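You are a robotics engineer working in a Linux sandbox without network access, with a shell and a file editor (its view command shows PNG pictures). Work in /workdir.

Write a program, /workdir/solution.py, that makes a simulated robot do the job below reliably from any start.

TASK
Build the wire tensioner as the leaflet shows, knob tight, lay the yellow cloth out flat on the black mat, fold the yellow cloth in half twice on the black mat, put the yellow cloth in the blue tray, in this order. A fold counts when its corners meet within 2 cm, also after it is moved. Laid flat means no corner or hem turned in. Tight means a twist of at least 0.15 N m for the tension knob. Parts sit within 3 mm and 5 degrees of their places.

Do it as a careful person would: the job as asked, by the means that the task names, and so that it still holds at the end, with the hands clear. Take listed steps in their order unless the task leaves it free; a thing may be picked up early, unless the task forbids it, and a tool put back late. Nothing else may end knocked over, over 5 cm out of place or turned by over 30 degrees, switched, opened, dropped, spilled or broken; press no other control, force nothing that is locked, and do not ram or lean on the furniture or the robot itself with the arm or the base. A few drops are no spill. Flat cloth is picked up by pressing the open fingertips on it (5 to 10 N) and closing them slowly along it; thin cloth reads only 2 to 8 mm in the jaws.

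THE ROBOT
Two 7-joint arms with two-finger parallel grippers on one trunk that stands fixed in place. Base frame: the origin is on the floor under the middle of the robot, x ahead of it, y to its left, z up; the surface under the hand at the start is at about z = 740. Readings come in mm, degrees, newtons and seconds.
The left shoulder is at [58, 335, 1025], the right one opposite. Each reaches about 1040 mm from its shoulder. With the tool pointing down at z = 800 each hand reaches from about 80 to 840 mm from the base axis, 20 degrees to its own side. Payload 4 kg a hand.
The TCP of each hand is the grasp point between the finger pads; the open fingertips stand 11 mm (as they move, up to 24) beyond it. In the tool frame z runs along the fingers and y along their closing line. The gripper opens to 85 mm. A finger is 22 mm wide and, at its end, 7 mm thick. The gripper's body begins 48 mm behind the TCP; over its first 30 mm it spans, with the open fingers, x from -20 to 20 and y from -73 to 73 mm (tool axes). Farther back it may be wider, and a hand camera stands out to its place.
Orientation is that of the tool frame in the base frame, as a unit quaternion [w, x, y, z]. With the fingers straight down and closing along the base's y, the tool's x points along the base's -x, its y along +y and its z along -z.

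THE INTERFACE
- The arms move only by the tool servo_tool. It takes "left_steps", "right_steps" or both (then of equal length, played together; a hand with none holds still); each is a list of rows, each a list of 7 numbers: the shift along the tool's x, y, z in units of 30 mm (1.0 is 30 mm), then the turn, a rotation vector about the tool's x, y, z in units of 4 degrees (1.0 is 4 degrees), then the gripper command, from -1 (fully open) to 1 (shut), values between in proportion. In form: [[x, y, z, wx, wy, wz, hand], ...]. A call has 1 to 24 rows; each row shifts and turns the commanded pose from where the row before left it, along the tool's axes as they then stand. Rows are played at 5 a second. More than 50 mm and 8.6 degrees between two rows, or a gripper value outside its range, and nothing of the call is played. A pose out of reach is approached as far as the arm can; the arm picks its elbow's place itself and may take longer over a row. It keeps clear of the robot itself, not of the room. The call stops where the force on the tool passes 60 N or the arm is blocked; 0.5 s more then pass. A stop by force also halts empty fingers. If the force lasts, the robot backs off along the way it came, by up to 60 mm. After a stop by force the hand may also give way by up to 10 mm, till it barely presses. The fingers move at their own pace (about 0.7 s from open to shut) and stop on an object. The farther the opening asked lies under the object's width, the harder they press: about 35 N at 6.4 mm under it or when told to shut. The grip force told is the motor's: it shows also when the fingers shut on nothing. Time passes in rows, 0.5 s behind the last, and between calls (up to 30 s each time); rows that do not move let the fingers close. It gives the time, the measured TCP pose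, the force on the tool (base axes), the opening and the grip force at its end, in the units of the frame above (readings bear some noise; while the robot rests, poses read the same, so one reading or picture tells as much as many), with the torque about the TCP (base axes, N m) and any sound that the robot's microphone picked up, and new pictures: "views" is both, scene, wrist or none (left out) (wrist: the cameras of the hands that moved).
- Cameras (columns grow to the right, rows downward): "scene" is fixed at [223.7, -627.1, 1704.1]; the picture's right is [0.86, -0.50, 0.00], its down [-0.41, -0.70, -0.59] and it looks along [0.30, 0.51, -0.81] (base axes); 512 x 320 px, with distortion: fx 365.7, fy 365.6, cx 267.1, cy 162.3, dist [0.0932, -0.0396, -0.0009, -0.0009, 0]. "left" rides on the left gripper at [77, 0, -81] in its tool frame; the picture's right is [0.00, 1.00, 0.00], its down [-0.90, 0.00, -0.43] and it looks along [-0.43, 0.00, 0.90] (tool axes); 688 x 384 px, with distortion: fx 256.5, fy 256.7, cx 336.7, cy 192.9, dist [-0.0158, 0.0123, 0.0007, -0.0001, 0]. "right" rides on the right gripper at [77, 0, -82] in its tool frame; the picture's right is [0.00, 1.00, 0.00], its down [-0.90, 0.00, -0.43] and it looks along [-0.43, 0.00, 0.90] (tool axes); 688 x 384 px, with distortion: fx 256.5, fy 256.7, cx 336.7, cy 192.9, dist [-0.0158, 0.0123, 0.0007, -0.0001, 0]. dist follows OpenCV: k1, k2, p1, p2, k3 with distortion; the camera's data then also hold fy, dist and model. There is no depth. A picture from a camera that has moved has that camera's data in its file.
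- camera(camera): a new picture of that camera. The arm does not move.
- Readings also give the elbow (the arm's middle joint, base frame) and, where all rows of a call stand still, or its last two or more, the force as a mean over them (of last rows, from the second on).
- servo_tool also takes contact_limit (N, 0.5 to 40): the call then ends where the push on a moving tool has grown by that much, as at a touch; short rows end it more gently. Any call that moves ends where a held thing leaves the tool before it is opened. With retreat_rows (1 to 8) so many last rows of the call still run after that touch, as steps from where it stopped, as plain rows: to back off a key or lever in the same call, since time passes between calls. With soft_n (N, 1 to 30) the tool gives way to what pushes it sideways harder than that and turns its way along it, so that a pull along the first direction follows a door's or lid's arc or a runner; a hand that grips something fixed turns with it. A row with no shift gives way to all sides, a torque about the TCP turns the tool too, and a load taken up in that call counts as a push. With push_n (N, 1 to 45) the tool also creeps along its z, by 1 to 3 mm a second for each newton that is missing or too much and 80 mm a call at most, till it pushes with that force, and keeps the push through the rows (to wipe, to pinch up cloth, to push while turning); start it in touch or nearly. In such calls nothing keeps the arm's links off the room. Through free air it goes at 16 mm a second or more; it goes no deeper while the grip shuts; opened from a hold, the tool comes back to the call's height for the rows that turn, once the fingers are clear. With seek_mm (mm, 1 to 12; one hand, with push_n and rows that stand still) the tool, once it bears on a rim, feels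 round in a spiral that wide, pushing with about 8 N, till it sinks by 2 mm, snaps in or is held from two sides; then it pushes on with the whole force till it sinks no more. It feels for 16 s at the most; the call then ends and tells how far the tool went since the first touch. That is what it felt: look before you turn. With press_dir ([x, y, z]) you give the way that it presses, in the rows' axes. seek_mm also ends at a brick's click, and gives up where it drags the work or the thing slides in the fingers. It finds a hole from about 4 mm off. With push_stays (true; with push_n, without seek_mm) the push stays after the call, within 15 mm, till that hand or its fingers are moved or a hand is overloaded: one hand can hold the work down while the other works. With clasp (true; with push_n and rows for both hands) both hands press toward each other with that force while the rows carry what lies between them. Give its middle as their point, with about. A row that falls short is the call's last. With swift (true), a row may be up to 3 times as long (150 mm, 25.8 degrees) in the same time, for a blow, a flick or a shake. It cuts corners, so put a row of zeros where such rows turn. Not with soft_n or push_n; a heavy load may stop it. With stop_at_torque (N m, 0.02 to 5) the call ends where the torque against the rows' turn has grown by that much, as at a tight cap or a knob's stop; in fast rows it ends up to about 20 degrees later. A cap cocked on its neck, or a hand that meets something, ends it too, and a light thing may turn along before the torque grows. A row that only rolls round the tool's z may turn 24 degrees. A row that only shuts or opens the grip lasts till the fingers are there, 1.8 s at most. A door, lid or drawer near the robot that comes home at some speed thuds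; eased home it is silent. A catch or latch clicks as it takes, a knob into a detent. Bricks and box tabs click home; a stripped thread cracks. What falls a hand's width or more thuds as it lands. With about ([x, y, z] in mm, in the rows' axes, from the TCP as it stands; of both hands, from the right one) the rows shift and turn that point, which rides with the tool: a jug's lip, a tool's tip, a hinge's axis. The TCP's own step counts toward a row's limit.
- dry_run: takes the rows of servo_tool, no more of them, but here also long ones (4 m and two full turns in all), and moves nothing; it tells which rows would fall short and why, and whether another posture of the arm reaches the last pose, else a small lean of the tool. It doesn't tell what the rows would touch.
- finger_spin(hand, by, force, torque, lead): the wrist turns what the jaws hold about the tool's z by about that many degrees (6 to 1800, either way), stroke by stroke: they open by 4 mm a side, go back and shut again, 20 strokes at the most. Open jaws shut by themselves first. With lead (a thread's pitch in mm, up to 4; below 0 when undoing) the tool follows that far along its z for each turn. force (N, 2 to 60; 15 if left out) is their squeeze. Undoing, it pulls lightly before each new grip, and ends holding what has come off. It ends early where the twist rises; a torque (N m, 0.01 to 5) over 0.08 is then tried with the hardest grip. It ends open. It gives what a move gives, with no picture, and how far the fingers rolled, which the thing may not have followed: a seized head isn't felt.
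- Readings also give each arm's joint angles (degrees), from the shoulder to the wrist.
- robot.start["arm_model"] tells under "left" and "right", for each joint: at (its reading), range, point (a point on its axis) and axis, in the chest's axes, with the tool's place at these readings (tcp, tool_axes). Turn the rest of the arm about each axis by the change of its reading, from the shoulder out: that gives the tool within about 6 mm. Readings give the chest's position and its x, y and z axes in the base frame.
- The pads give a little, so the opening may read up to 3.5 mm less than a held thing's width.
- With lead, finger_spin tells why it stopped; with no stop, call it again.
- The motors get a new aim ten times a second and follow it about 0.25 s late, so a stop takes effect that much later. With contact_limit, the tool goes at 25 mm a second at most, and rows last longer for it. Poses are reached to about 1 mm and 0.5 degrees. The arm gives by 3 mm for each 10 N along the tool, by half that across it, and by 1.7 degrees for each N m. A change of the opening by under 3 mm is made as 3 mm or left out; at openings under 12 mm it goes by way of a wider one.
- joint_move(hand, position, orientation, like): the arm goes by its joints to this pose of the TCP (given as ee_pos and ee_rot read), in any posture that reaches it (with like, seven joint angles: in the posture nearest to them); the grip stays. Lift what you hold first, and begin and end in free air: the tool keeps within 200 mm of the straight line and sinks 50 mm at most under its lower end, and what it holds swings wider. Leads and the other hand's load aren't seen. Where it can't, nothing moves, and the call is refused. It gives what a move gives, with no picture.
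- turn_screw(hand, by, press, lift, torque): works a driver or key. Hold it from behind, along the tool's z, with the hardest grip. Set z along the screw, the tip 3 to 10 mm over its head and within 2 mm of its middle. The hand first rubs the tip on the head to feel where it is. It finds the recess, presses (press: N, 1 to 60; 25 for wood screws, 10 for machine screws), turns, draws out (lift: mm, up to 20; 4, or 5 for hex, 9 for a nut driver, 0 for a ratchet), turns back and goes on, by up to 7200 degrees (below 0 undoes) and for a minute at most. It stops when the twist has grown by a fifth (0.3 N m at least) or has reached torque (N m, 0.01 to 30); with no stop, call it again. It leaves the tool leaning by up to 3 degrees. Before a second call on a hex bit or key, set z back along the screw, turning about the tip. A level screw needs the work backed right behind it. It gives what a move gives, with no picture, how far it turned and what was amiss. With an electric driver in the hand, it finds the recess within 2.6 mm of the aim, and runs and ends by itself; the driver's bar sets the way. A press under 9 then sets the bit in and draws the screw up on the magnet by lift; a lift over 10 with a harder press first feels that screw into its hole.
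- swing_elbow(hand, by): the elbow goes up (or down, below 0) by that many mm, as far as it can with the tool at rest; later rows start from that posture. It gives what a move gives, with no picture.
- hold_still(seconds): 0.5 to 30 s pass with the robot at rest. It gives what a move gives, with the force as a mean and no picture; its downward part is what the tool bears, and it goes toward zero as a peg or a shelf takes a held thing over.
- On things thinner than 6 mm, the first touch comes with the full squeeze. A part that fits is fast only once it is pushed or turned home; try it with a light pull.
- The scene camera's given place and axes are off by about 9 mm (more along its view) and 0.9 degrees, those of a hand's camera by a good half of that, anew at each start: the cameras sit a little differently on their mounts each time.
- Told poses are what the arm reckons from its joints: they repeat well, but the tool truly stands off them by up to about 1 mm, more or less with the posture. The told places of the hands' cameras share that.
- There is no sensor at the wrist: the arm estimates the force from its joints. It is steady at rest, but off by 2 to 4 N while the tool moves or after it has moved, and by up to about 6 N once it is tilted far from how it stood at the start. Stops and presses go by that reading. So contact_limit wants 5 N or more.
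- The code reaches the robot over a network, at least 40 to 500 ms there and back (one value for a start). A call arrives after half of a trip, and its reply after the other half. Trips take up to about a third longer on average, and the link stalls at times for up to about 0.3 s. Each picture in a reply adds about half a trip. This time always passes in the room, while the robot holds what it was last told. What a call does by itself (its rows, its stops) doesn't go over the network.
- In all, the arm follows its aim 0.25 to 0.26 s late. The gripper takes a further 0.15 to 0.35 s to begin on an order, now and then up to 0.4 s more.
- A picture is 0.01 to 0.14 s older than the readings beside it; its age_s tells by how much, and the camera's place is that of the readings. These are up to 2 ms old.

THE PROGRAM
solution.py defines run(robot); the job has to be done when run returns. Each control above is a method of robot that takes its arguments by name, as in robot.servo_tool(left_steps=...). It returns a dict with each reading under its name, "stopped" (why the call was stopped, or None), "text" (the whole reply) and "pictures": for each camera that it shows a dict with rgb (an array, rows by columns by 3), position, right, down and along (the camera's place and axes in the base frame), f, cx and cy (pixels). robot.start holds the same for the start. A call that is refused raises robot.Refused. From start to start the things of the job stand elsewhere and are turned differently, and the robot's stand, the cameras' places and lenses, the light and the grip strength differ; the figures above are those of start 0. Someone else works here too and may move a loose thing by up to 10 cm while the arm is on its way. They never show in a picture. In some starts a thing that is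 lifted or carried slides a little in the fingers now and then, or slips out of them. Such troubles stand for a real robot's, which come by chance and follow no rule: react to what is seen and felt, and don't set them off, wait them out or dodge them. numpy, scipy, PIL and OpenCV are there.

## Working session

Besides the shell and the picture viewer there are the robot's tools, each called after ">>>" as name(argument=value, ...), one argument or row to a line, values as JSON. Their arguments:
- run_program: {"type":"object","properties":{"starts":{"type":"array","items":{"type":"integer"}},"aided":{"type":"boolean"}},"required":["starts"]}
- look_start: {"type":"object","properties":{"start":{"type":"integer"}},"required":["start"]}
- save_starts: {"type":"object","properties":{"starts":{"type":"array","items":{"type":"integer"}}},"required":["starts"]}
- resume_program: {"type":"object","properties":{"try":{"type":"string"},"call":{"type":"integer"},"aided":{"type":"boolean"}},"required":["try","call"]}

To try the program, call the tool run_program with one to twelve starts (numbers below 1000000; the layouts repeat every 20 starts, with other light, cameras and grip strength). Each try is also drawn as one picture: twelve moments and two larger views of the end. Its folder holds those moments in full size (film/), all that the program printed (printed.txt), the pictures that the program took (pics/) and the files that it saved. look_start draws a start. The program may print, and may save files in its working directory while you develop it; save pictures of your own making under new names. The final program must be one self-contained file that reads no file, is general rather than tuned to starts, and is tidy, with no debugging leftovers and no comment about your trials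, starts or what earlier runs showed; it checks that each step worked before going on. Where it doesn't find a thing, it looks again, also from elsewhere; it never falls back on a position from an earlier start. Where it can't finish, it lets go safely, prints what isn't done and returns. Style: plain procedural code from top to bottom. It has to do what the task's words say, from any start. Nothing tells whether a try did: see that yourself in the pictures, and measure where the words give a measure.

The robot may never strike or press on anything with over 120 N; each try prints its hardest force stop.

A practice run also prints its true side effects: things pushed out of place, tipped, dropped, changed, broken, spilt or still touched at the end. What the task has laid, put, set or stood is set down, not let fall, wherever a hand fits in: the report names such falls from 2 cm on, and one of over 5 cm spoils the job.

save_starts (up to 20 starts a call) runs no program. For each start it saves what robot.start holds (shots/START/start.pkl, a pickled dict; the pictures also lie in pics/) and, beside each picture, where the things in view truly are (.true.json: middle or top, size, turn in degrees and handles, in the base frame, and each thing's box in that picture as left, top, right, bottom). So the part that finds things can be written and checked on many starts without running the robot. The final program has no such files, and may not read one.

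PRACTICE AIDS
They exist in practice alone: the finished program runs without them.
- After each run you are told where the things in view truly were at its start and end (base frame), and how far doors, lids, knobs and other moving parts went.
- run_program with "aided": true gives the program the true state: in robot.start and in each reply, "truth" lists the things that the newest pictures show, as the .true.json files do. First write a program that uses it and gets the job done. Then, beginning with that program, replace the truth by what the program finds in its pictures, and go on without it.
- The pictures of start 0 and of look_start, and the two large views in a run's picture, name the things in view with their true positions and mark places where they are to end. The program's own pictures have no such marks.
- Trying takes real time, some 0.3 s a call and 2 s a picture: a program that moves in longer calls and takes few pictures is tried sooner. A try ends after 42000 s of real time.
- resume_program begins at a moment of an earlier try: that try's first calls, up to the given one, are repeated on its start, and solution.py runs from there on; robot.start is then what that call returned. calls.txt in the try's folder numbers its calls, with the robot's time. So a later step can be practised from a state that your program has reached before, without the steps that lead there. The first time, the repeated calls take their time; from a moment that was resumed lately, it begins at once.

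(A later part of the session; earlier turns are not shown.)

```bash
cd /workdir/dev; cat p5_cloth.py p6_handling.py
```

```text
# ---------------------------------------------------------------- seeing the cloth

LONG_SIDE, SHORT_SIDE = 340.0, 300.0


def yellow_in(picture, centre, half, z):
    """Where a top view shows the cloth's colour, where it is valid, and the place of each of its pixels."""
    rgb, valid, origin = top_view(picture, centre, half, z)
    places = origin + np.moveaxis(np.indices(valid.shape), 0, -1)
    red, green, blue = np.moveaxis(blur(rgb, 0.7) + 4, -1, 0)
    wood = world["wood"] + 4
    yellower = green - blue * wood[1] / wood[2]
    yellow = (yellower > 0.08 * green) & (ndimage.maximum_filter(yellower, 5) > 0.2 * green) & (green - blue > 15)
    warm = (red - blue > 0.25 * red) & (red - blue > 15) & (within_rectangle(places, world["mat"]) > 5)
    past_blur = red - blue > 0.35 * ndimage.maximum_filter(red - blue, 5)
    return (yellow | warm) & past_blur & (red > green) & valid, valid, places


def cloth_in(pictures, centre, half, height=1.0):
    """The outline of the cloth, each spot taken from the nearest camera that sees it; None if there is hardly any."""
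    yellow, nearest = False, np.inf
    for picture in pictures:
        seen, valid, places = yellow_in(picture, centre, half, world["mat_z"] + height)
        away = np.where(valid, np.linalg.norm(places - picture["position"][:2], axis=-1), np.inf)
        yellow, nearest = np.where(away < nearest, seen, yellow), np.minimum(away, nearest)
    patch = largest(closed(opened(yellow, 1), 3))
    return outline_of(patch, places[0, 0]) if patch.sum() > 2500 else None


def area_of(outline):
    return cv2.contourArea(np.float32(outline))


def outline_of(patch, origin):
    """Points a millimetre apart round a patch, anticlockwise."""
    points = max(cv2.findContours(np.uint8(patch), cv2.RETR_EXTERNAL, cv2.CHAIN_APPROX_NONE)[0], key=len)[:, 0, ::-1]
    points = ndimage.gaussian_filter1d(points + origin, 1.5, axis=0, mode="wrap")
    if cv2.contourArea(np.float32(points), oriented=True) < 0:
        points = points[::-1]
    points = np.vstack([points, points[:1]])
    run = np.append(0, np.cumsum(np.linalg.norm(np.diff(points, axis=0), axis=1)))
    return np.column_stack([np.interp(np.arange(0, run[-1], 1.0), run, points[:, k]) for k in (0, 1)])


def tips_of(outline):
    """The outline's pointed places, each with how much it looks like a corner of the cloth lying flat (0 to 1)."""
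    ahead, behind = np.roll(outline, -22, 0) - outline, np.roll(outline, 22, 0) - outline
    angles = np.degrees(np.angle((behind @ [1, 1j]) / (ahead @ [1, 1j]))) % 360
    tips = []
    for index in np.flatnonzero((angles < 130) & (angles == ndimage.minimum_filter1d(angles, 45, mode="wrap"))):
        sides, middles, crooked = [], [], 0.0
        for way in (1, -1):
            points = outline.take(index + way * np.arange(5, 45), 0, mode="wrap")
            _, spread, axes = np.linalg.svd(points - points.mean(0), full_matrices=False)
            sides.append(axes[0] * np.sign(axes[0] @ (points[-1] - points[0])))
            middles.append(points.mean(0))
            crooked += spread[1] / np.sqrt(len(points))
        angle = (bearing(sides[1]) - bearing(sides[0])) % 360
        run = np.linalg.lstsq(np.column_stack([sides[0], -sides[1]]), middles[1] - middles[0], rcond=None)[0]
        blunt = np.linalg.norm(outline - middles[0] - run[0] * sides[0], axis=1).min()
        doubt = (max(angle - 95, 0) / 15) ** 2 + (max(80 - angle, 0) / 50) ** 2 + (max(blunt - 2, 0) / 8) ** 2 + (crooked / 3) ** 2
        tips.append({"at": outline[index], "index": index, "angle": angle, "blunt": blunt, "score": 1 / (1 + doubt),
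                     "inward": unit(unit(ahead[index]) + unit(behind[index]))})
    return tips


def stretch_of(outline, first, last):
    """The outline from one tip on to another."""
    return outline.take(first["index"] + np.arange((last["index"] - first["index"]) % len(outline) + 1), 0, mode="wrap")


def inward_of(stretch):
    """The direction from a stretch of outline into the cloth."""
    return heading(bearing(stretch[-1] - stretch[0]) + 90)


def corners_of(outline):
    """The four outermost points of an outline that is taken for a rectangle: near right, far right, far left, near left."""
    angle = wrap(cv2.minAreaRect(np.float32(outline))[2], 90)
    return np.array([outline[np.argmax(outline @ heading(angle - 135 + 90 * k))] for k in range(4)])


def sides_of(outline):
    """The distances between those corners: right, far, left and near side."""
    corners = corners_of(outline)
    return np.linalg.norm(np.roll(corners, -1, 0) - corners, axis=1)


def full_sides(outline):
    """The cloth's own depth and width as it lies."""
    sides = sides_of(outline)
    return np.array((LONG_SIDE, SHORT_SIDE) if sides[0] + sides[2] > sides[1] + sides[3] else (SHORT_SIDE, LONG_SIDE))


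def corners_show(outline, blunt):
    """Whether all four corners are square and no blunter than this."""
    tips = [tip for tip in tips_of(outline) if 65 < tip["angle"] < 112 and tip["blunt"] < blunt]
    return all(any(distance(tip["at"], corner) < 8 for tip in tips) for corner in corners_of(outline))


def deepest_dent(outline):
    """How far the outline draws in from the lines between its corners."""
    frame = np.float32(corners_of(outline))
    return max(cv2.pointPolygonTest(frame, (float(x), float(y)), True) for x, y in outline[::3])


def lies_flat(outline):
    """Whether the outline is that of the whole cloth, with every corner and every hem out."""
    lacking = np.tile(full_sides(outline), 2) - sides_of(outline)
    log("flat?", lacking, corners_show(outline, 6), round(deepest_dent(outline), 1), round(area_of(outline) / LONG_SIDE / SHORT_SIDE, 3), [round(t["blunt"], 1) for t in tips_of(outline)])
    return (corners_show(outline, 7) and lacking.max() < 12 and deepest_dent(outline) < 13
            and area_of(outline) > 0.955 * LONG_SIDE * SHORT_SIDE)


def on_mat(outline):
    return within_rectangle(outline, world["mat"]).min() > -2


def look_at_mat():
    """Look down on the mat with both hands. Returns the cloth's outline, or None."""
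    poses = {}
    for hand in HANDS:
        arm[hand]["grip"] = -1.0
        xy = (min(world["mat"]["middle"][0], 560), world["mat"]["middle"][1] + 10 + 100 * SIDE[hand])
        poses[hand] = viewing_pose(xy, world["table"] + 380, 90 * SIDE[hand], 10)
    if not cross_over(poses, over_stud(), step=48, within=15) or any(map(contorted, HANDS)):
        for hand in HANDS:
            park(hand)
        cross_over(poses, over_stud(), step=48, within=15)
    return cloth_in([shoot(hand) for hand in HANDS], world["mat"]["middle"], 330)


# ---------------------------------------------------------------- handling the cloth

PINCH_GAP, PINCH_INSET, PINCH_FORCE = 48.0, 12, 9.0


def pinch_from(place, direction, share=1.0, gap=PINCH_GAP):
    """A pinch with one fingertip at this place and the other a gap away; share is how much of the way the first one sweeps."""
    return {"at": place + gap / 2 * unit(direction), "line": bearing(direction), "gap": gap, "share": share}


def pinch_along_hem(stretch, inward):
    """A pinch that gathers the corner at the start of a stretch of outline along its hem."""
    along = unit(stretch[PINCH_INSET + 48] - stretch[PINCH_INSET])
    return pinch_from(stretch[PINCH_INSET] + 9 * unit(inward - along * (inward @ along)), along)


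def pinch_across_tip(outline, index, gap=PINCH_GAP):
    """A pinch that takes a point of the outline from both sides."""
    before, after = outline.take([index - 35, index + 35], 0, mode="wrap")
    across = unit(after - before)
    inward = heading(bearing(across) + 90)
    middle = (before + after) / 2
    middle = middle + max(20 - (middle - outline[index]) @ inward, 0) * inward
    return pinch_from(middle - gap / 2 * across, across, 0.5, gap)


def room_at(xy, yaw, gap):
    """The least distance from a hand that works on the mat here to the things that stand round it."""
    low, tall = foot_obstacles()
    return room_for_hand(xy, yaw, gap, low + [(world["rims"], 8)], tall + [(world["leaflet"], -35)])


def fit_hand(hand, pinch, turn, goal):
    """The pinch with a yaw at which this hand can make it and then bring it, turned by so much, to the goal; or None."""
    options = []
    for yaw in np.arange(-540, 540, 180) + (pinch["line"] + 90) % 180:
        strain = max(abs(yaw - middle_yaw(hand, pinch["at"])), abs(yaw + turn - middle_yaw(hand, goal)))
        room = room_at(pinch["at"], yaw, pinch["gap"])
        if strain < 163 and room > 4 and reaches(hand, tip_pose(hand, pinch["at"], 0, yaw, level=True)):
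            room = min(room, *(room_at(goal + (x, 0), yaw + turn, pinch["gap"]) for x in (-40, 0, 40)))
            options.append((strain + 4 * max(25 - room, 0), yaw))
    return dict(pinch, yaw=min(options)[1]) if options else None


def sweep_jaws(pinches, opening, force):
    """Shut or open the jaws slowly with the fingertips pressed on the cloth, each finger going its share of the way."""
    steps = {}
    for hand, pinch in pinches.items():
        shares = np.concatenate([np.zeros(3), np.linspace(0, 1, 12), [1]])
        gaps = (pinch["gap"] + 6) * shares if opening else pinch["gap"] * (1 - shares)
        drift = (pinch["share"] - 0.5) * np.sign(heading(pinch["line"]) @ heading(pinch["yaw"] + 90))
        steps[hand + "_steps"] = [[0.0, float(drift * (before - gap) / 30), 0.0, 0.0, 0.0, 0.0, grip_for(gap)]
                                  for before, gap in zip(gaps, gaps[1:])]
        arm[hand]["grip"] = grip_for(gaps[-1])
    if note(bot.servo_tool(**steps, push_n=force))["stopped"]:
        set_jaws({hand: pinch["gap"] * opening for hand, pinch in pinches.items()}, 5)


def fingertips(hand):
    """The place over which the hand's shut fingertips stand."""
    return (arm[hand]["pose"][:3] + tip_reach(0) * axes_of(arm[hand]["pose"])[:, 2])[:2]


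def gripping(hands):
    return all(0.6 < arm[hand]["gap"] < 30 for hand in hands)


def hover(pinches, height):
    for hand, pinch in pinches.items():
        arm[hand]["grip"] = grip_for(pinch["gap"])
    poses = {hand: tip_pose(hand, pinch["at"], height, pinch["yaw"], level=True) for hand, pinch in pinches.items()}
    return cross_over(poses, over_stud(), step=48)


def pinch_up(pinches, above=28):
    """Press the open fingertips on the cloth and shut them along it. Returns whether every hand has hold of it."""
    if not hover(pinches, above):
        log("hover missed", [(arm[h]["pose"], pinches[h]) for h in pinches])
        return False
    follow({hand: [tip_pose(hand, pinch["at"], 1, pinch["yaw"], level=True)] for hand, pinch in pinches.items()}, 5, contact_limit=8)
    sweep_jaws(pinches, False, PINCH_FORCE)
    log("pinched", [(h, arm[h]["gap"], arm[h]["pose"].round()) for h in pinches])
    return gripping(pinches)


def carry(stations, step, holders=None):
    """Take the held cloth through these stations, each a pose for every hand.

    Returns whether the hands, or the holders among them, have come to the last one and still hold it."""
    hands = list(stations[0])
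    for attempt in range(5):
        follow({hand: [poses[hand] for poses in stations] for hand in hands}, step)
        misses = [max(miss(hand, poses[hand]) for hand in hands) for poses in stations]
        if misses[-1] < 10 or not gripping(holders or hands):
            break
        log("short", [(stations[-1][h].round(), arm[h]["pose"].round(), arm[h]["joints"].round()) for h in hands], DBG["reply"]["text"].split("time_s")[0][:200])
        stations = stations[min(np.argmin(misses) + attempt % 2, len(stations) - 1):]
    return gripping(holders or hands) and misses[-1] < 25


def let_go():
    """Set down on the mat whatever the hands still hold, and open them."""
    holders = [hand for hand in HANDS if gripping([hand])]
    if len(holders) == 1 and arm[holders[0]]["pose"][2] > world["mat_z"] + 50:
        hand = holders[0]
        other = HANDS[hand == "left"]
        park(other)
        drape(hand, arm[hand]["pose"][3], arm[hand]["pose"][2] - world["mat_z"])
    elif holders:
        follow({hand: [tip_pose(hand, arm[hand]["pose"], 8, arm[hand]["pose"][3])] for hand in holders}, 20, contact_limit=8)
    set_jaws({hand: 60 for hand in HANDS})


# ---------------------------------------------------------------- laying the cloth out flat

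def drape_line(hand):
    """Where this hand ends when it drapes the cloth across the mat, and the direction in which it goes."""
    middle = world["mat"]["middle"]
    return np.array([min(middle[0] + 150, 700), middle[1] + 10 + 130 * SIDE[hand]]), heading(38 * SIDE[hand])


def drape(hand, yaw, length):
    """Let the cloth hang from one hand and trail it out over the mat, so that its lowest corner ends up showing."""
    end, way = drape_line(hand)
    run = min(length + 110, 500)
    here = arm[hand]["pose"]
    lifted = [tip_pose(hand, here, 150, here[3]), tip_pose(hand, (here[:2] + end - run * way) / 2, length, (here[3] + yaw) / 2)]
    lifted = [pose for pose in lifted if pose[2] > here[2]]
    stations = [(run, length), (run - 45, length - 25), (45, 45), (0, 6)]
    carry([{hand: pose} for pose in lifted + [tip_pose(hand, end - back * way, height, yaw) for back, height in stations]], 35)
    world["last held"] = [end]
    set_jaws({hand: 50})


def heap_in(picture, centre, half):
    """The outline of the heap of cloth in this picture, or None."""
    outline = cloth_in([picture], centre, half, 20)
    return outline if outline is not None and area_of(outline) > 6000 else None


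def note_rims(picture):
    """Add the pale or blue things that stand beside the mat to those that the fingers keep off."""
    rgb, valid, origin = top_view(picture, world["mat"]["middle"] + (120, 220), 320, world["table"] + 35, 3.0)
    points = origin + 3.0 * np.argwhere(valid & (rgb[..., 2] > 0.75 * rgb[..., 0] + 10))
    on_table = on_level(picture, project(picture, with_z(points, world["table"] + 35)), world["table"])
    world["rims"] = np.vstack([world["rims"], points[within_rectangle(on_table, world["mat"]) < -8]])


def find_heap():
    """Look over the table for the cloth. Returns the hand on its side, and its outline."""
    for hand, y in (("left", 340), ("left", 120), ("left", 540), ("right", -150), ("right", -400)):
        xy = np.array([min(world["mat"]["middle"][0], 540), world["mat"]["middle"][1] + y])
        arm[hand]["grip"] = -1.0
        park(HANDS[hand == "left"])
        travel(hand, viewing_pose(xy, world["table"] + 440, 90 * SIDE[hand], 10), over_stud(), step=48, within=15)
        picture = shoot(hand)
        note_rims(picture)
        heap = heap_in(picture, xy + (80, 0), 400)
        if heap is not None:
            return hand, heap
    raise Trouble("the yellow cloth was not found")


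def corner_pinch(hand, heap, inset):
    """Look from straight above at the heap's near corner on the mat's side. Returns a pinch on it, or None."""
    which = 0 if hand == "left" else 3
    for _ in range(4):
        corner = corners_of(heap)[which]
        yaw = wrist_yaws(hand, corner, bearing(heap.mean(0) - corner) + 90 * SIDE[hand], 360.0) or [180 * SIDE[hand]]
        travel(hand, viewing_pose(corner, world["table"] + 270, yaw[0], 15), over_stud(), step=48, within=15)
        heap = heap_in(shoot(hand), corner, 300)
        if heap is None:
            return None
        corners = corners_of(heap)
        if distance(corners[which], corner) < 20:
            inward = unit(corners[which - 2] - corners[which])
            pinch = pinch_from(corners[which] + inset * inward, inward, gap=38)
            return dict(pinch, yaw=yaw[0] + wrap(pinch["line"] + 90 - yaw[0], 180))
    return None


def fetch_cloth():
    """Pinch the heap by a corner and tow it out over the mat, so that the hems beside that corner come to lie straight."""
    for attempt in range(8):
        hand, heap = find_heap()
        pinch = corner_pinch(hand, heap, 20 + 7 * attempt)
        if pinch is None:
            continue
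        if pinch_up({hand: pinch}, 60):
            start = pinch["at"]
            end = np.array([min(world["mat"]["middle"][0] + 20, 560), world["mat"]["middle"][1] - 150 * SIDE[hand]])
            turn = wrap(bearing(start - end) - pinch["line"])
            stations = ((0, 60), (0.12, 130), (0.55, 130), (0.9, 40), (1, 6))
            if carry([{hand: tip_pose(hand, start + share * (end - start), height, pinch["yaw"] + min(2 * share, 1) * turn)}
                      for share, height in stations], 25):
                set_jaws({hand: 50})
                return
        let_go()
    raise Trouble("the yellow cloth could not be picked up")


def cloth_middle(depth, width, way):
    """Where the middle of a cloth this deep and wide should lie: on the mat, with room ahead of the hem that is held."""
    mat = world["mat"]
    play = np.maximum((mat["sides"] - (depth, width)) / 2 - 16, 0)
    wanted = (min(mat["middle"][0] + way * (150 - depth / 2), 560), max(mat["middle"][1] + 15, 30))
    return np.clip(wanted, mat["middle"] - play, mat["middle"] + play)


def plan_spread(pinches, inward, depth, ridges=False):
    """Share two pinches out between the hands, so that the cloth, which lies inward of them, can be laid along x; or None.

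    With ridges, the pinches gather the cloth along the direction in which it is laid."""
    for first, second in sorted((pinches, pinches[::-1]), key=lambda pair: -pair[0]["at"][1]):
        turn = wrap(90 - bearing(first["at"] - second["at"]))
        way = -np.sign(heading(bearing(inward) + turn)[0])
        middle = cloth_middle(depth, LONG_SIDE + SHORT_SIDE - depth, way) if depth >= SHORT_SIDE else cloth_middle(360, 400, 0)
        fitted = {hand: fit_hand(hand, pinch, turn, middle + (way * (depth / 2 - 30), 150 * SIDE[hand]))
                  for hand, pinch in zip(HANDS, (first, second))}
        if abs(turn) < 115 and all(fitted.values()):
            return {"pinches": fitted, "turn": turn, "way": way, "middle": middle, "depth": depth, "ridges": ridges}
    return None


def pair_poses(middle, half, turn, height, yaws, level=False, lean=(0.0, 0.0)):
    """Poses for both hands, half this far to either side of a middle; unturned, the left one lies toward +y."""
    return {hand: tip_pose(hand, middle + half * heading(turn + 90 * SIDE[hand]), height, yaws[hand] + turn, level, lean) for hand in HANDS}


def held_pair():
    """The middle between both hands' fingertips, half their distance, how far the pair is turned, and their yaws if it were not."""
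    left, right = map(fingertips, HANDS)
    turn = wrap(bearing(left - right) - 90)
    return (left + right) / 2, distance(left, right) / 2, turn, {hand: arm[hand]["pose"][3] - turn for hand in HANDS}


def lift_pair(goal, goal_turn, height, taut):
    """Raise the cloth between both hands and bring it, hanging free, over the goal. Returns whether they still hold it.

    If it slips from one hand before it has left the mat, the other lays it back."""
    middle, half, turn, yaws = held_pair()
    via = (middle + world["mat"]["middle"]) / 2 if distance(middle, goal) > 150 else middle
    count, lying = int(abs(goal_turn - turn) // 25) + 1, pair_poses(middle, half, turn, 6, yaws)
    half += taut
    stations = [pair_poses((middle + via) / 2, half, turn, 0.45 * height, yaws), pair_poses(via, half, turn, height, yaws)]
    for share in np.arange(1, count + 1) / count:
        stations.append(pair_poses(via + share * (goal - via), half, turn + share * (goal_turn - turn), height, yaws))
    if carry(stations, 35):
        return True
    if arm["left"]["pose"][2] < world["mat_z"] + 0.85 * height:
        follow({hand: [lying[hand]] for hand in HANDS}, 25)
    return False


def draw_taut(height, longest):
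    """Draw the hands apart, at most this far, till the cloth pulls. Returns half the distance at which it is just taut."""
    middle, half, turn, yaws = held_pair()
    if 2 * half < longest:
        follow({hand: [pose] for hand, pose in pair_poses(middle, longest / 2, turn, height, yaws).items()}, 4, contact_limit=5)
    log("taut", round(half), round(held_pair()[1]), round(longest / 2), [(arm[h]["force"][1], arm[h]["gap"]) for h in HANDS])
    return max(held_pair()[1] - 8, half)


def spread(job):
    """Lift the cloth by two pinches, touch it down on a shallow slope and trail it out over the mat.

    Returns whether it was held by the ends of a diagonal."""
    pinches, depth, ridges, forward = job["pinches"], job["depth"], job["ridges"], np.array([job["way"], 0.0])
    limit = 175 if job["way"] > 0 else world["mat"]["middle"][0] + 222
    start = job["middle"] - min(job["way"] * (job["middle"][0] - limit), depth / 2 + 110) * forward
    hanging = depth - PINCH_GAP - 7 if ridges else min(depth + 31, LONG_SIDE - 9)
    taut = np.clip((LONG_SIDE + SHORT_SIDE - depth - 14 - distance(*(pinch["at"] for pinch in pinches.values()))) / 2, 0, 20)
    if not (pinch_up(pinches) and lift_pair(start, 0, hanging + 16, taut if ridges else 0)):
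        let_go()
        return False
    _, half, _, yaws = held_pair()
    if ridges:
        yaws = {hand: yaw + wrap(90 - yaw, 180) for hand, yaw in yaws.items()}
    else:
        beyond = sum(PINCH_INSET + PINCH_GAP if pinch["share"] == 1 else 22 for pinch in pinches.values())
        half = draw_taut(hanging + 16, np.hypot(LONG_SIDE, SHORT_SIDE) - beyond - 30)
        depth = 240 if 2 * half + beyond > 385 else LONG_SIDE if 2 * half + beyond < 318 else SHORT_SIDE
        hanging = depth - 9
        log("span", round(2 * half + beyond), job["depth"], depth)
    end = job["middle"] + (hanging - depth / 2) * forward
    while half > 80 and min(room_at(end - back * forward + (0, SIDE[hand] * half), yaws[hand], PINCH_GAP)
                            for hand in HANDS for back in (0, 50)) < 6:
        half -= 10

    def poses(stations):
        return [pair_poses(end - back * forward, half, 0, height, yaws, height < 50, lean_toward(forward, lean))
                for back, height, lean in stations]

    run = distance(start, end)
    trailing = poses([(run, hanging + 16, 0), (0.9 * hanging + 0.1 * run, hanging - 14, 0), (55, 45, 0), (0, 28, 0)])
    landing = poses([(0, 24, 25), (4, 7, 25), (7, 5, 12), (7, 4, 0)] if ridges else [(-4, 3, 0)])
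    if not (carry(trailing, 25) and carry(landing, 8)):
        let_go()
        return False
    sweep_jaws(pinches, True, 3)
    world["last held"] = [end + (depth - hanging) * forward + (0, SIDE[hand] * half) for hand in HANDS]
    return depth < SHORT_SIDE


def press_and_draw(spots, shifts):
    """Press each hand's shut fingers on a spot of the cloth and draw it along the mat."""
    pinches = {hand: fit_hand(hand, {"at": spots[hand], "line": bearing(shifts[hand]), "gap": 0}, 0, spots[hand] + shifts[hand])
               for hand in HANDS}
    if all(pinches.values()) and hover(pinches, 28):
        follow({hand: [tip_pose(hand, spots[hand], 1, pinches[hand]["yaw"], level=True)] for hand in HANDS}, 5, contact_limit=8)
        paths = {hand: [arm[hand]["pose"]] * 3 + [arm[hand]["pose"] + np.pad(shifts[hand], (0, 4))] for hand in HANDS}
        follow(paths, 4, push_n=6)
    else: log("hover missed in draw", pinches)


def pull_hem(outline, far):
    """Press the shut fingers on both corners of the far or the near hem and draw the slack out of the cloth."""
    corners = corners_of(outline)
    ends = corners[[2, 1]] if far else corners[[3, 0]]
    across = unit(ends[0] - ends[1])
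    outward = heading(bearing(across) + (-90 if far else 90))
    lacking = np.maximum(np.tile(full_sides(outline), 2) - sides_of(outline) - 4, 0)
    room = world["mat"]["sides"][0] / 2 - ((ends - world["mat"]["middle"]) @ outward).max()
    overhang = max(8 - within_rectangle(corners[[3, 0]] if far else corners[[2, 1]], world["mat"]).min(), 0)
    pull = np.clip(lacking[::2].max() + 25 + overhang, 8, max(room - 10, 8)) * outward
    widen = min(lacking[1 if far else 3] / 2 + 2, 15) * across
    spots = {hand: end - 11 * outward - 14 * SIDE[hand] * across for hand, end in zip(HANDS, ends)}
    press_and_draw(spots, {hand: pull + SIDE[hand] * widen for hand in HANDS})


def just_held(tip):
    return any(distance(tip["at"], place) < 75 for place in world["last held"])


def hem_spread(outline, tips):
    """The spread by the stretch of outline that looks most like a whole hem, or None."""
    jobs = []
    wide_open = area_of(outline) > 0.7 * LONG_SIDE * SHORT_SIDE
    for first in tips:
        for last in tips:
            stretch = stretch_of(outline, first, last)
            chord = distance(first["at"], last["at"])
            if not (170 < chord < LONG_SIDE + 15 and len(stretch) < min(1.6 * chord, LONG_SIDE + 40)):
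                continue
            inward = inward_of(stretch)
            length = min((LONG_SIDE, SHORT_SIDE), key=lambda side: abs(side - len(stretch) + 3))
            bulge = -((stretch - stretch[0]) @ inward).min()
            score = 1 / (1 + ((length - len(stretch)) / 50) ** 2 + (bulge / 25) ** 2)
            ridges = wide_open and chord > length - 45 and all(65 < tip["angle"] < 115 and tip["blunt"] < 10 for tip in (first, last))
            pinches = []
            for tip, way in ((first, 1), (last, -1)):
                score *= np.sqrt(tip["score"]) * (0.65 if just_held(tip) else 1.0)
                hem, side = (outline.take(tip["index"] + sense * np.arange(70), 0, mode="wrap") for sense in (way, -way))
                if ridges:
                    pinches.append(pinch_along_hem(side, hem[-1] - hem[0]))
                elif distance(hem[60], side[60]) < 62:
                    pinches.append(pinch_across_tip(outline, tip["index"]))
                else:
                    pinches.append(pinch_along_hem(hem, inward))
            job = plan_spread(pinches, inward, LONG_SIDE + SHORT_SIDE - length, ridges)
            if job:
                jobs.append(dict(job, score=score * (1 - abs(job["turn"]) / 1000)))
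    return max(jobs, key=lambda job: job["score"], default=None)


def diagonal_spread(outline):
    """The spread by the two ends of the cloth if it lies stretched out from corner to corner, or None."""
    apart = np.linalg.norm(outline[::3, None] - outline[None, ::3], axis=-1)
    ends = 3 * np.array(np.unravel_index(apart.argmax(), apart.shape))
    if apart.max() < 365:
        return None
    across = heading(bearing(outline[ends[0]] - outline[ends[1]]) + 90)
    pinches = [pinch_across_tip(outline, end) for end in ends]
    return plan_spread(pinches, across * -np.sign(across[0]), 240) or plan_spread(pinches, across * np.sign(across[0]), 240)


def drape_by_tip(outline, tips, skip):
    """Drape the cloth from one of its tips, the most corner-like but for so many. Returns whether a hand could get at one."""
    tips = [tip for tip in tips if not just_held(tip)] or tips
    tips = sorted(tips, key=lambda tip: -tip["score"])
    for tip in tips[skip % len(tips):] + tips if tips else []:
        for hand in HANDS:
            end, way = drape_line(hand)
            turn = wrap(bearing(-way) - bearing(tip["inward"]))
            pinch = fit_hand(hand, pinch_across_tip(outline, tip["index"]), turn, end)
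            if pinch:
                park(HANDS[hand == "left"])
                if pinch_up({hand: pinch}):
                    drape(hand, pinch["yaw"] + turn, 440)
                else:
                    let_go()
                return True
    return False


def lay_flat():
    """Work the cloth open on the mat till it lies flat. Returns its outline.

    Draped from a corner it shows the opposite one; spread by both it is a triangle; spread by a hem it opens."""
    best_share, stalls, drapes, triangle, pulls = 0.0, 0, 0, False, []
    for _ in range(ROUNDS):
        outline = look_at_mat()
        tlog("VIEW")
        if outline is None or np.mean(within_rectangle(outline, world["mat"]) > -25) < 0.5:
            fetch_cloth()
            continue
        share = area_of(outline) / LONG_SIDE / SHORT_SIDE
        if share > 0.8: log("true", *flatness())
        if share > 0.8 and lies_flat(outline) and on_mat(outline):
            return outline
        if share > 0.8 and pulls and corners_show(outline, 9):
            log("pull", pulls)
            pull_hem(outline, pulls.pop())
            continue
        stalls = 0 if share > best_share + 0.02 else stalls + 1
        best_share = max(best_share, share)
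        tips = tips_of(outline)
        hem = hem_spread(outline, tips)
        diagonal = None if triangle or share > 0.6 else diagonal_spread(outline)
        least = 0.03 if triangle or share > 0.6 else 0.6 if diagonal else 0.4
        job = hem if hem and hem["score"] > least else diagonal
        log("choice", round(share, 2), stalls, hem and round(hem["score"], 2), bool(diagonal), job and (job is hem, round(job["turn"]), job["way"], job["depth"], job["ridges"]))
        if job and stalls < (8 if share > 0.8 else 3):
            triangle, pulls = spread(job), [job["way"] < 0, job["way"] > 0]
            continue
        if not drape_by_tip(outline, tips, drapes // 3):
            fetch_cloth()
        best_share, stalls, drapes, triangle, pulls = 0.0, 0, drapes + 1, False, []
    raise Trouble("the cloth does not lie flat")
```

```bash
cd /workdir/dev; cat p7_fold.py; echo ------; cat cl.py; echo ------; cat dbg.py; echo -----; cat mk.sh go.sh
```

```text
# ---------------------------------------------------------------- folding the cloth

STRIP_TURN, SHEAR = 10.0, -5.0
FACE_DEPTH, FACE_ALONG, FACE_LEAN = 24.0, 22.0, 44.0


def finger_pose(xy, height, gap, yaw, lean, toward):
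    """The pose with the inner edge of the fingertip that lies toward this side this high over a place."""
    pose = pose_at(xy, world["mat_z"] + height, yaw, lean)
    axes = axes_of(pose)
    pose[:3] -= tip_reach(gap) * axes[:, 2] + gap / 2 * axes[:, 1] * np.sign(axes[:2, 1] @ toward)
    return pose


def work_jaws(hand, pose_for, gaps):
    """Take the jaws through these openings, the hand at the pose that goes with each."""
    track = [arm[hand]["pose"], *map(pose_for, gaps)]
    arm[hand]["grip"] = grip_for(gaps[-1])
    note(bot.servo_tool(**{hand + "_steps": [row_between(a, b, grip_for(gap)) for a, b, gap in zip(track, track[1:], gaps)]}))


def take_folded_edge(hand, edge, inward, yaw, layers):
    """Set one fingertip on the cloth and sweep its folded edge up against it with the other. Returns whether it is held.

    The hand leans so that the sweeping finger is down on the mat when it meets the edge."""
    depth, angle = EDGE[layers]
    spot, lean, gap = edge + depth * inward, lean_toward(inward, angle), depth + 22
    arm[hand]["grip"] = grip_for(gap)
    if not travel(hand, finger_pose(spot, 40, gap, yaw, lean, inward), over_stud(), step=48):
        return False
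    lower(hand, finger_pose(spot, 2, gap, yaw, lean, inward), 5, 8)
    sweep_jaws({hand: {"gap": gap, "share": 1.0, "line": bearing(inward), "yaw": yaw}}, False, 7)
    log("edge", arm[hand]["gap"]); shoot(hand, "edge")
    return gripping([hand])


def slide_off(hands, way):
    """Open the tilted jaws, the lower fingers staying where they are, and draw them back from the cloth."""
    steps = {}
    for hand in hands:
        upward = float(np.sign(axes_of(arm[hand]["pose"])[:2, 1] @ -way))
        rows = [(upward * 4, 0, 10), (upward * 4, 0, 18), (upward * 4, 0, 26)] + [(0, 0, 26)] * 2 + [(0, -8, 26)] * 8
        steps[hand + "_steps"] = [[0.0, y / 30, z / 30, 0.0, 0.0, 0.0, grip_for(gap)] for y, z, gap in rows]
        arm[hand]["grip"] = grip_for(26)
    note(bot.servo_tool(**steps))


def corners_to_fold(outline):
    """The flat cloth's corners, named as they will lie once its long sides run from right to left."""
    return np.roll(corners_of(outline), int(full_sides(outline)[0] == LONG_SIDE), 0)


def shear_of(corners):
    """How far the far hem lies to the left of the near one."""
    return (corners[1:3].mean(0) - corners[[0, 3]].mean(0)) @ unit(corners[2:].sum(0) - corners[:2].sum(0))


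def square_up(outline):
    """Stretch the flat cloth along a diagonal till it has the slight shear with which its layers will meet. Returns its outline."""
    spring = 4.0
    for _ in range(5):
        corners = corners_to_fold(outline)
        excess = shear_of(corners) - SHEAR
        log("shear", round(shear_of(corners), 1), round(spring, 1), round(tshear(), 1), *flatness())
        if abs(excess) < 2.5:
            break
        ends = sorted(corners[[3, 1]] if excess > 0 else corners[[2, 0]], key=lambda end: -end[1])
        outward = unit(ends[0] - ends[1])
        press_and_draw({hand: end - 20 * SIDE[hand] * outward for hand, end in zip(HANDS, ends)},
                       {hand: (0.375 * abs(excess) + spring) * SIDE[hand] * outward for hand in HANDS})
        outline = look_at_mat()
        tlog("VIEW")
        if outline is None:
            break
        spring = np.clip(spring + 0.3 * np.sign(excess) * (shear_of(corners_to_fold(outline)) - SHEAR), 1, 14)
    return outline


def first_fold(outline):
    """Pinch up the middles of the short hems and trail the doubled cloth down, its crease toward the robot."""
    corners = corners_to_fold(outline)
    middles = {"left": corners[2:].mean(0), "right": corners[:2].mean(0)}
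    across = unit(middles["left"] - middles["right"])
    along = heading(bearing(across) - 90)
    pinches = {hand: dict(pinch_from(middle - 10 * SIDE[hand] * across - PINCH_GAP / 2 * along, along, 0.5),
                          yaw=90 * SIDE[hand] + bearing(along)) for hand, middle in middles.items()}
    if not pinch_up(pinches):
        return False
    _, half, _, yaws = held_pair()
    way, hanging, (mat_x, mat_y) = heading(180 + STRIP_TURN), SHORT_SIDE / 2 - 17, world["mat"]["middle"]
    right_end = min(max(mat_y - 190, world["foot"]["middle"][1] + 120), mat_y + 185 - LONG_SIDE)
    end = np.array([max(440, mat_x - 140), right_end + LONG_SIDE / 2])
    stations = [pair_poses(end - back * way, half + 4, STRIP_TURN, height, yaws, height < 50, lean_toward(way, -tilt))
                for back, height, tilt in ((hanging + 30, hanging - 12, 12), (65, 45, 25), (30, 16, 25), (0, 5, 25))]
    if not lift_pair(end - (hanging + 100) * way, STRIP_TURN, hanging + 18, 4):
        return False
    tsee("hang")
    if not carry(stations, 22):
        return False
    slide_off(HANDS, way)
    return True


def free_corner(hand, near, outward):
    """Look from outside at this hand's end of the folded cloth. Returns its far corner, or None."""
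    arm[hand]["grip"] = -1.0
    travel(hand, viewing_pose(near + 110 * outward, world["table"] + 270, bearing(outward), 45), over_stud(), step=48, within=15)
    outline = cloth_in([shoot(hand)], near, 150)
    if outline is None:
        return None
    return outline[np.argmax(outline @ (outward + heading(bearing(outward) - 90 * SIDE[hand])))]


def slide_to_corner(hand, corner, top, far, layers):
    """Put the open jaws over the hem that rises from a corner to its top, slide down it and shut them near the corner.

    Returns whether they hold so many layers."""
    inward, yaw = heading(bearing(far) - 90 * SIDE[hand]), bearing(far) + 180 * SIDE[hand]
    foot = with_z(corner, world["mat_z"] + 3)
    hem, fingers = unit(top - foot), unit([*inward, -1 / np.tan(np.radians(FACE_LEAN))])
    closing = unit(np.cross(hem, fingers))
    axes = np.column_stack([np.cross(closing, fingers), closing, fingers])
    spot, lean = corner - FACE_ALONG * far + FACE_DEPTH * inward, lean_toward(inward, FACE_LEAN)

    def on_hem(gap, depth=28):
        return pose_from(foot + 75 * hem - 12 * SIDE[hand] * closing + (depth - tip_reach(gap)) * fingers, axes, yaw)

    def at_corner(gap):
        return finger_pose(spot, 10, gap, yaw, lean, -inward)

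    arm[hand]["grip"] = grip_for(70)
    if not (go(hand, on_hem(70, -65), on_hem(70, -30)) and go(hand, on_hem(70), step=8)):
        log("under missed", on_hem(70), arm[hand]["pose"], arm[hand]["joints"])
        return False
    shoot(hand, "under")
    work_jaws(hand, on_hem, [60, 50, 40, 30, 30])
    if not go(hand, at_corner(30), step=6):
        log("slide missed", at_corner(30), arm[hand]["pose"], arm[hand]["joints"])
        return False
    tlayers("slid", hand)
    work_jaws(hand, at_corner, [20, 10, 0, 0, 0])
    tlayers("shut", hand)
    return layers - 0.7 < arm[hand]["gap"] < 12


def take_corner(hand, free, creased, inset, layers):
    """Raise the end of the first crease with the other hand, so that this one can take the free corner by its faces.

    Returns whether it holds all the layers there. If not, both hands have let go."""
    other, far = HANDS[hand == "left"], unit(free - creased)
    inward, yaw = heading(bearing(far) - 90 * SIDE[hand]), bearing(far) - 90 * SIDE[hand]
    edge, shift, height = creased + inset * inward, 45 * far + 22 * inward, 105
    raised = tip_pose(other, edge + shift, height, yaw, lean=lean_toward(far, 22) + lean_toward(inward, -20))
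    park(hand)
    if take_folded_edge(other, edge, far, yaw, layers) and carry([{other: raised}], 12):
        corner = free_corner(hand, free - 30 * far - 20 * inward, -inward)
        tlayers("raised", None)
        if corner is not None and distance(corner, free) < 80:
            if slide_to_corner(hand, corner, with_z(creased + shift, world["mat_z"] + height), far, layers):
                return True
            slide_off([hand], -inward)
            park(hand)
        go(other, tip_pose(other, edge, 12, yaw), step=12)
    set_jaws({other: 44})
    return False


def corner_below(near, far, way):
    """The lower layers' far corner, as the left camera sees it past the fingers that hold the upper ones; or None."""
    yellow, _, places = yellow_in(shoot("left"), near, 50, world["mat_z"] + 2)
    points = places[largest(opened(yellow, 1) & ((places - fingertips("left")) @ way > 15) & (within_rectangle(places, world["mat"]) > -8))]
    return points[np.argmax(points @ (far + way))] if len(points) > 100 else None


def second_fold(outline):
    """Turn the left half of the doubled cloth over onto the right half, corner on corner. Returns whether it got there."""
    corners = corners_of(outline)
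    if not take_corner("left", corners[2], corners[3], 12, 2):
        return False
    corner, far, span = corners[1], unit(corners[1] - corners[0]), distance(*corners[1:3]) - 40
    way, yaw = heading(bearing(far) - 90), bearing(far) + 180

    def over(back, height, lean):
        return tip_pose("left", corner - LAND[0] * far - (LAND[1] + back) * way, height, yaw, lean=lean_toward(way, lean))

    def both_over(back, height, lean, apart):
        return {"left": over(back, height, lean),
                "right": tip_pose("right", corner - (LAND[0] + apart) * far - (LAND[1] + back - 5) * way, height + 5 + 0.5 * lean,
                                  yaw - 270, lean=lean_toward(way, -20) + lean_toward(far, 9 + 0.3 * lean))}

    arc = ((0.85, 65, 25, 85), (0.68, 88, 15, 85), (0.42, 100, 5, 88), (0.22, 65, 0, 94), (0.08, 28, 0, 104))
    if not carry([both_over(share * span, *rest_of_it) for share, *rest_of_it in arc], 15, ["left"]):
        return False
    tlayers("both", "right")
    set_jaws({"right": 35})
    go("right", at_height("right", arm["right"]["pose"][2] + 60))
    park("right")
    seen = corner_below(corner, far, way)
    tlayers("over", None); log("end", seen, corner)
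    corner = corner if seen is None else seen
    landed = over(0, 9, -12)
    if not carry([{"left": over(5, 20, -8)}, {"left": landed}], 10):
        return False
    place, lean = fingertips("left"), landed[4:]
    tlayers("lean", "left")
    work_jaws("left", lambda gap: finger_pose(place, 13, gap, yaw, lean, -way), [10, 20, 30, 40, 40])
    go("left", *(finger_pose(place + on * way, height, 40, yaw, lean, -way) for on, height in ((20, 27), (25, 70))), step=10)
    return True


def is_folded(outline, sides, play):
    """Whether the outline is a rectangle of this depth and width, so that no layer stands out from the others."""
    if outline is None:
        return False
    excess = sides_of(outline) - np.tile(sides, 2)
    log("folded?", excess, round(area_of(outline) / np.prod(sides), 3), round(deepest_dent(outline), 1), corners_show(outline, 9))
    return np.all(np.abs(excess) < np.tile(play, 2)) and abs(area_of(outline) / np.prod(sides) - 1) < 0.14


# ---------------------------------------------------------------- putting the cloth in the tray

TRAY_SIDES, TRAY_RIM = np.array([220.0, 240.0]), 25.0


def tray_in(picture, centre, half):
    """The blue tray's rim in this picture, or None."""
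    rgb, valid, origin = top_view(picture, centre, half, world["table"] + TRAY_RIM, 2.0)
    red, _, blue = np.moveaxis(np.log(blur(rgb, 0.8) + 4), -1, 0)
    wooden = valid & (red - blue > 0.2)
    if not wooden.any():
        return None
    labels, count = ndimage.label(closed(opened(valid & (blue - red > np.median((blue - red)[wooden]) + 0.78), 1), 5))
    for label in range(1, count + 1):
        tray = rectangle_of(labels == label, origin, 2.0)
        if np.abs(np.sort(tray["sides"]) - TRAY_SIDES).max() < 25:
            return tray
    return None


def find_tray():
    """Look over the table for the blue tray, and then at it from straight above. Returns it and that picture."""
    arm["left"]["grip"] = -1.0
    for spot in ((-70, 370), (60, 480), (-140, 500), (60, 280), (0, 600)):
        xy = world["mat"]["middle"] + spot
        for _ in range(3):
            travel("left", viewing_pose(xy, world["table"] + 400, 90, 20), over_stud(), step=48, within=15)
            picture = shoot("left")
            tray = tray_in(picture, xy, 360)
            log("tray", tray)
            if tray is None:
                break
            if distance(tray["middle"], xy) < 50:
                return tray, picture
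            xy = tray["middle"]
    raise Trouble("the blue tray was not found")


def put_in_tray(outline):
    """Let the folded cloth hang from its four corners and trail it down across the tray's floor. Returns whether it got there."""
    corners = corners_of(outline)
    if not take_corner("right", corners[1], corners[0], 25, 4):
        return False
    set_jaws({"left": 30})
    go("left", at_height("left", arm["left"]["pose"][2] + 60))
    tray, _ = find_tray()
    go("left", pose_at((320, tray["middle"][1] + 230), 1090, 90), step=48, within=15)
    start, diagonal, far = fingertips("right"), unit(corners[3] - corners[1]), bearing(corners[1] - corners[0])
    way, turn = heading(tray["yaw"] - 48), tray["yaw"]
    end = tray["middle"] + 64 * way
    lifting = [tip_pose("right", start + on * diagonal, height, far - 180, lean=lean_toward(heading(far + 90), 42))
               for on, height in ((10, 50), (60, 150), (110, 235))]
    laying = [tip_pose("right", end - back * way, height, turn - 180, lean=lean_toward(heading(turn + 90), lean))
              for back, height, lean in ((170, 240, 55), (150, 172, 52), (70, 88, 46), (20, 30, 40), (0, 6, 40))]
    if not (carry([{"right": pose} for pose in lifting], 15) and carry([{"right": pose} for pose in laying], 20)):
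        return False
    tlayers("laid", "right")
    slide_off(["right"], heading(turn - 90))
    tlayers("off", "right")
    park("right")
    return True


def pat_corners(outline):
    """Press the folded cloth's four corners down on each other with the shut fingers."""
    corners = corners_of(outline)
    spot = corners[1] + PAT * unit(corners[3] - corners[1])
    arm["left"]["grip"] = 1.0
    yaw = bearing(corners[1] - corners[0]) + 135
    if travel("left", tip_pose("left", spot, 45, yaw), over_stud(), step=48):
        lower("left", tip_pose("left", spot, 3, yaw), 4, 7)
        go("left", tip_pose("left", spot, 45, yaw), step=10)
------
def variant(robot):
    return int(abs(robot.start["left_ee_pos"][0] * 10 + robot.start["right_ee_pos"][1] * 10))
def tlog(tag):
    c = tcloth()
    if c: log(tag, c[0].round().astype(int).tolist(), c[1], c[2], [round(arm[h]["gap"], 1) for h in HANDS])
def peek(tag, cam="scene"):
    r = bot.camera(camera=cam); truth_of(r); DBG["n"] += 1
    cv2.imwrite("s%03d_%s_%s.png" % (DBG["n"], cam[0], tag), r["pictures"][cam]["rgb"][..., ::-1]); tlog(tag)
def apart():
    c = tcloth()[0]; d = lambda i, j: round(float(np.linalg.norm(c[i] - c[j])))
    return {"03": d(0, 3), "12": d(1, 2), "01": d(0, 1), "max": max(d(i, j) for i in range(4) for j in range(i))}
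ROUNDS, FOLD_INSET, FORCE, CARRY = 14, 12, True, 0
def tsee(tag, cam="right"):
    truth_of(bot.camera(camera=cam)); tlog(tag)
def flatness():
    c, share, top = tcloth(); s = np.linalg.norm(np.roll(c, -1, 0) - c, axis=1)
    return "open %.2f top %.0f short" % (share, top - 742), (np.array([300, 340, 300, 340]) - s).round().astype(int).tolist()
def both(tag):
    for hand in HANDS: shoot(hand, tag)
def tshear():
    c = tcloth()[0][:, :2]; q = c - c.mean(0); c = c[[int(np.argmax(q @ k)) for k in ((-1, -1), (1, -1), (1, 1), (-1, 1))]]
    return shear_of(np.roll(c, int(distance(c[0], c[1]) > distance(c[1], c[2])), 0))
def closeups(hand, corner, out, tag):
    arm[hand]["grip"] = -1.0
    for off, h, back, turn in ((10, 185, 25, 0), (95, 170, 50, 0)):
        yaw = wrist_yaws(hand, corner, out + turn, 360.0)
        if not yaw: log("no yaw"); continue
        travel(hand, viewing_pose(corner + off * heading(out + turn), world["table"] + h + 40, yaw[0], back), over_stud(), step=48, within=15); shoot(hand, tag)

LAND, PAT, EDGE = (34, 34), 14, {2: (22, 4), 4: (32, 9)}
def tlayers(tag, cam):
    if cam: shoot(cam, tag)
    if not tcloth(): return
    c = tcloth()[0]
    if "order" not in DBG: return tlog(tag)
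    c = c[DBG["order"]]; far = heading(DBG["far"]); R = np.array([[*far, 0], [far[1], -far[0], 0], [0, 0, 1]]); f = lambda v: (v @ R.T).round().astype(int).tolist()
    h = DBG.get("holder", "left"); tip = arm[h]["pose"][:3] + 24.3 * axes_of(arm[h]["pose"])[:, 2]
    log(tag, c[0].round().astype(int).tolist(), f(c[1:] - c[0]), "tip", f(c[2:] - tip), "max", apart()["max"], "open", tcloth()[1], "top", tcloth()[2], "gap", [round(arm[h]["gap"], 1) for h in HANDS])
def name_layers(outline):
    c = tcloth()[0]; o = np.argsort(c[:, 1]); a, b = sorted(o[:2], key=lambda i: c[i, 2])
    near = lambda i: min(o[2:], key=lambda j: (abs(i - j) == 2))
    DBG["order"] = [a, b, near(b), near(a)]; k = corners_of(outline); DBG["far"] = bearing(k[1] - k[0]); DBG["holder"] = "left"
------


# ---------------------------------------------------------------- dev only
import pickle, time
np.set_printoptions(precision=1, suppress=True, linewidth=200)
DBG = {"n": 0, "truth": {}, "t0": time.time(), "time": 0}
_note = note
def note(reply):
    DBG["time"] = reply.get("time_s", DBG["time"]); DBG["reply"] = reply
    odd = [k + ":" + str(v) for k, v in reply.items() if "sound" in k or "hear" in k]
    if reply.get("stopped") and "torque grew" not in reply["stopped"] and "force on the tool changed" not in reply["stopped"]: odd.append(reply["stopped"])
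    if odd: log("!!", *odd)
    return _note(reply)
def truth_of(reply):
    t = reply.get("truth") or []
    if isinstance(t, dict): t = t["things"]
    T = {}
    for x in t: T.setdefault(x["name"], []).append(x)
    DBG["truth"].update(T)
    return T
_shoot = shoot
class _Tap:
    def __init__(s, r): s.r = r; s.Refused = r.Refused; s.start = r.start
    def __getattr__(s, k): return getattr(s.r, k)
    def camera(s, camera):
        DBG["cam"] = s.r.camera(camera=camera); return DBG["cam"]
def begin(robot):
    global bot
    bot = _Tap(robot); note(robot.start)
    if "left" in robot.start.get("pictures", {}) and "right" in robot.start["pictures"]: note_cameras(robot.start)
def shoot(hand, tag=""):
    picture = _shoot(hand); reply = DBG["cam"]
    import inspect
    DBG["n"] += 1
    name = "s%03d_%s_%s" % (DBG["n"], hand[0], tag or inspect.stack()[1].function)
    T = truth_of(reply)
    meta = {k: v for k, v in picture.items() if k != "rgb"}
    pickle.dump({"pic": meta, "truth": T, "arm": arm, "world": world, "time": DBG["time"]}, open(name + ".pkl", "wb"))
    cv2.imwrite(name + ".png", picture["rgb"][..., ::-1])
    return picture
def log(*a):
    with open("log.txt", "a") as f: print("[%.0f|%.0f|s%d]" % (DBG["time"], time.time() - DBG["t0"], DBG["n"]), *a, file=f)
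def tcloth():
    c = DBG["truth"].get("yellow cloth", [None])[0]
    return c and (np.array(c["own_corners"]), c["lies_open"], c["top_z"])
-----
#!/bin/bash
cd /workdir/dev; cat p[0-9]*.py dbg.py "$@" > ../solution.py; python3 -m py_compile ../solution.py; date
#!/bin/bash
# go.sh cN.py 'python line'
cd /workdir/dev; echo "$2" > v.py; ./mk.sh cl.py state.py $1 v.py
```

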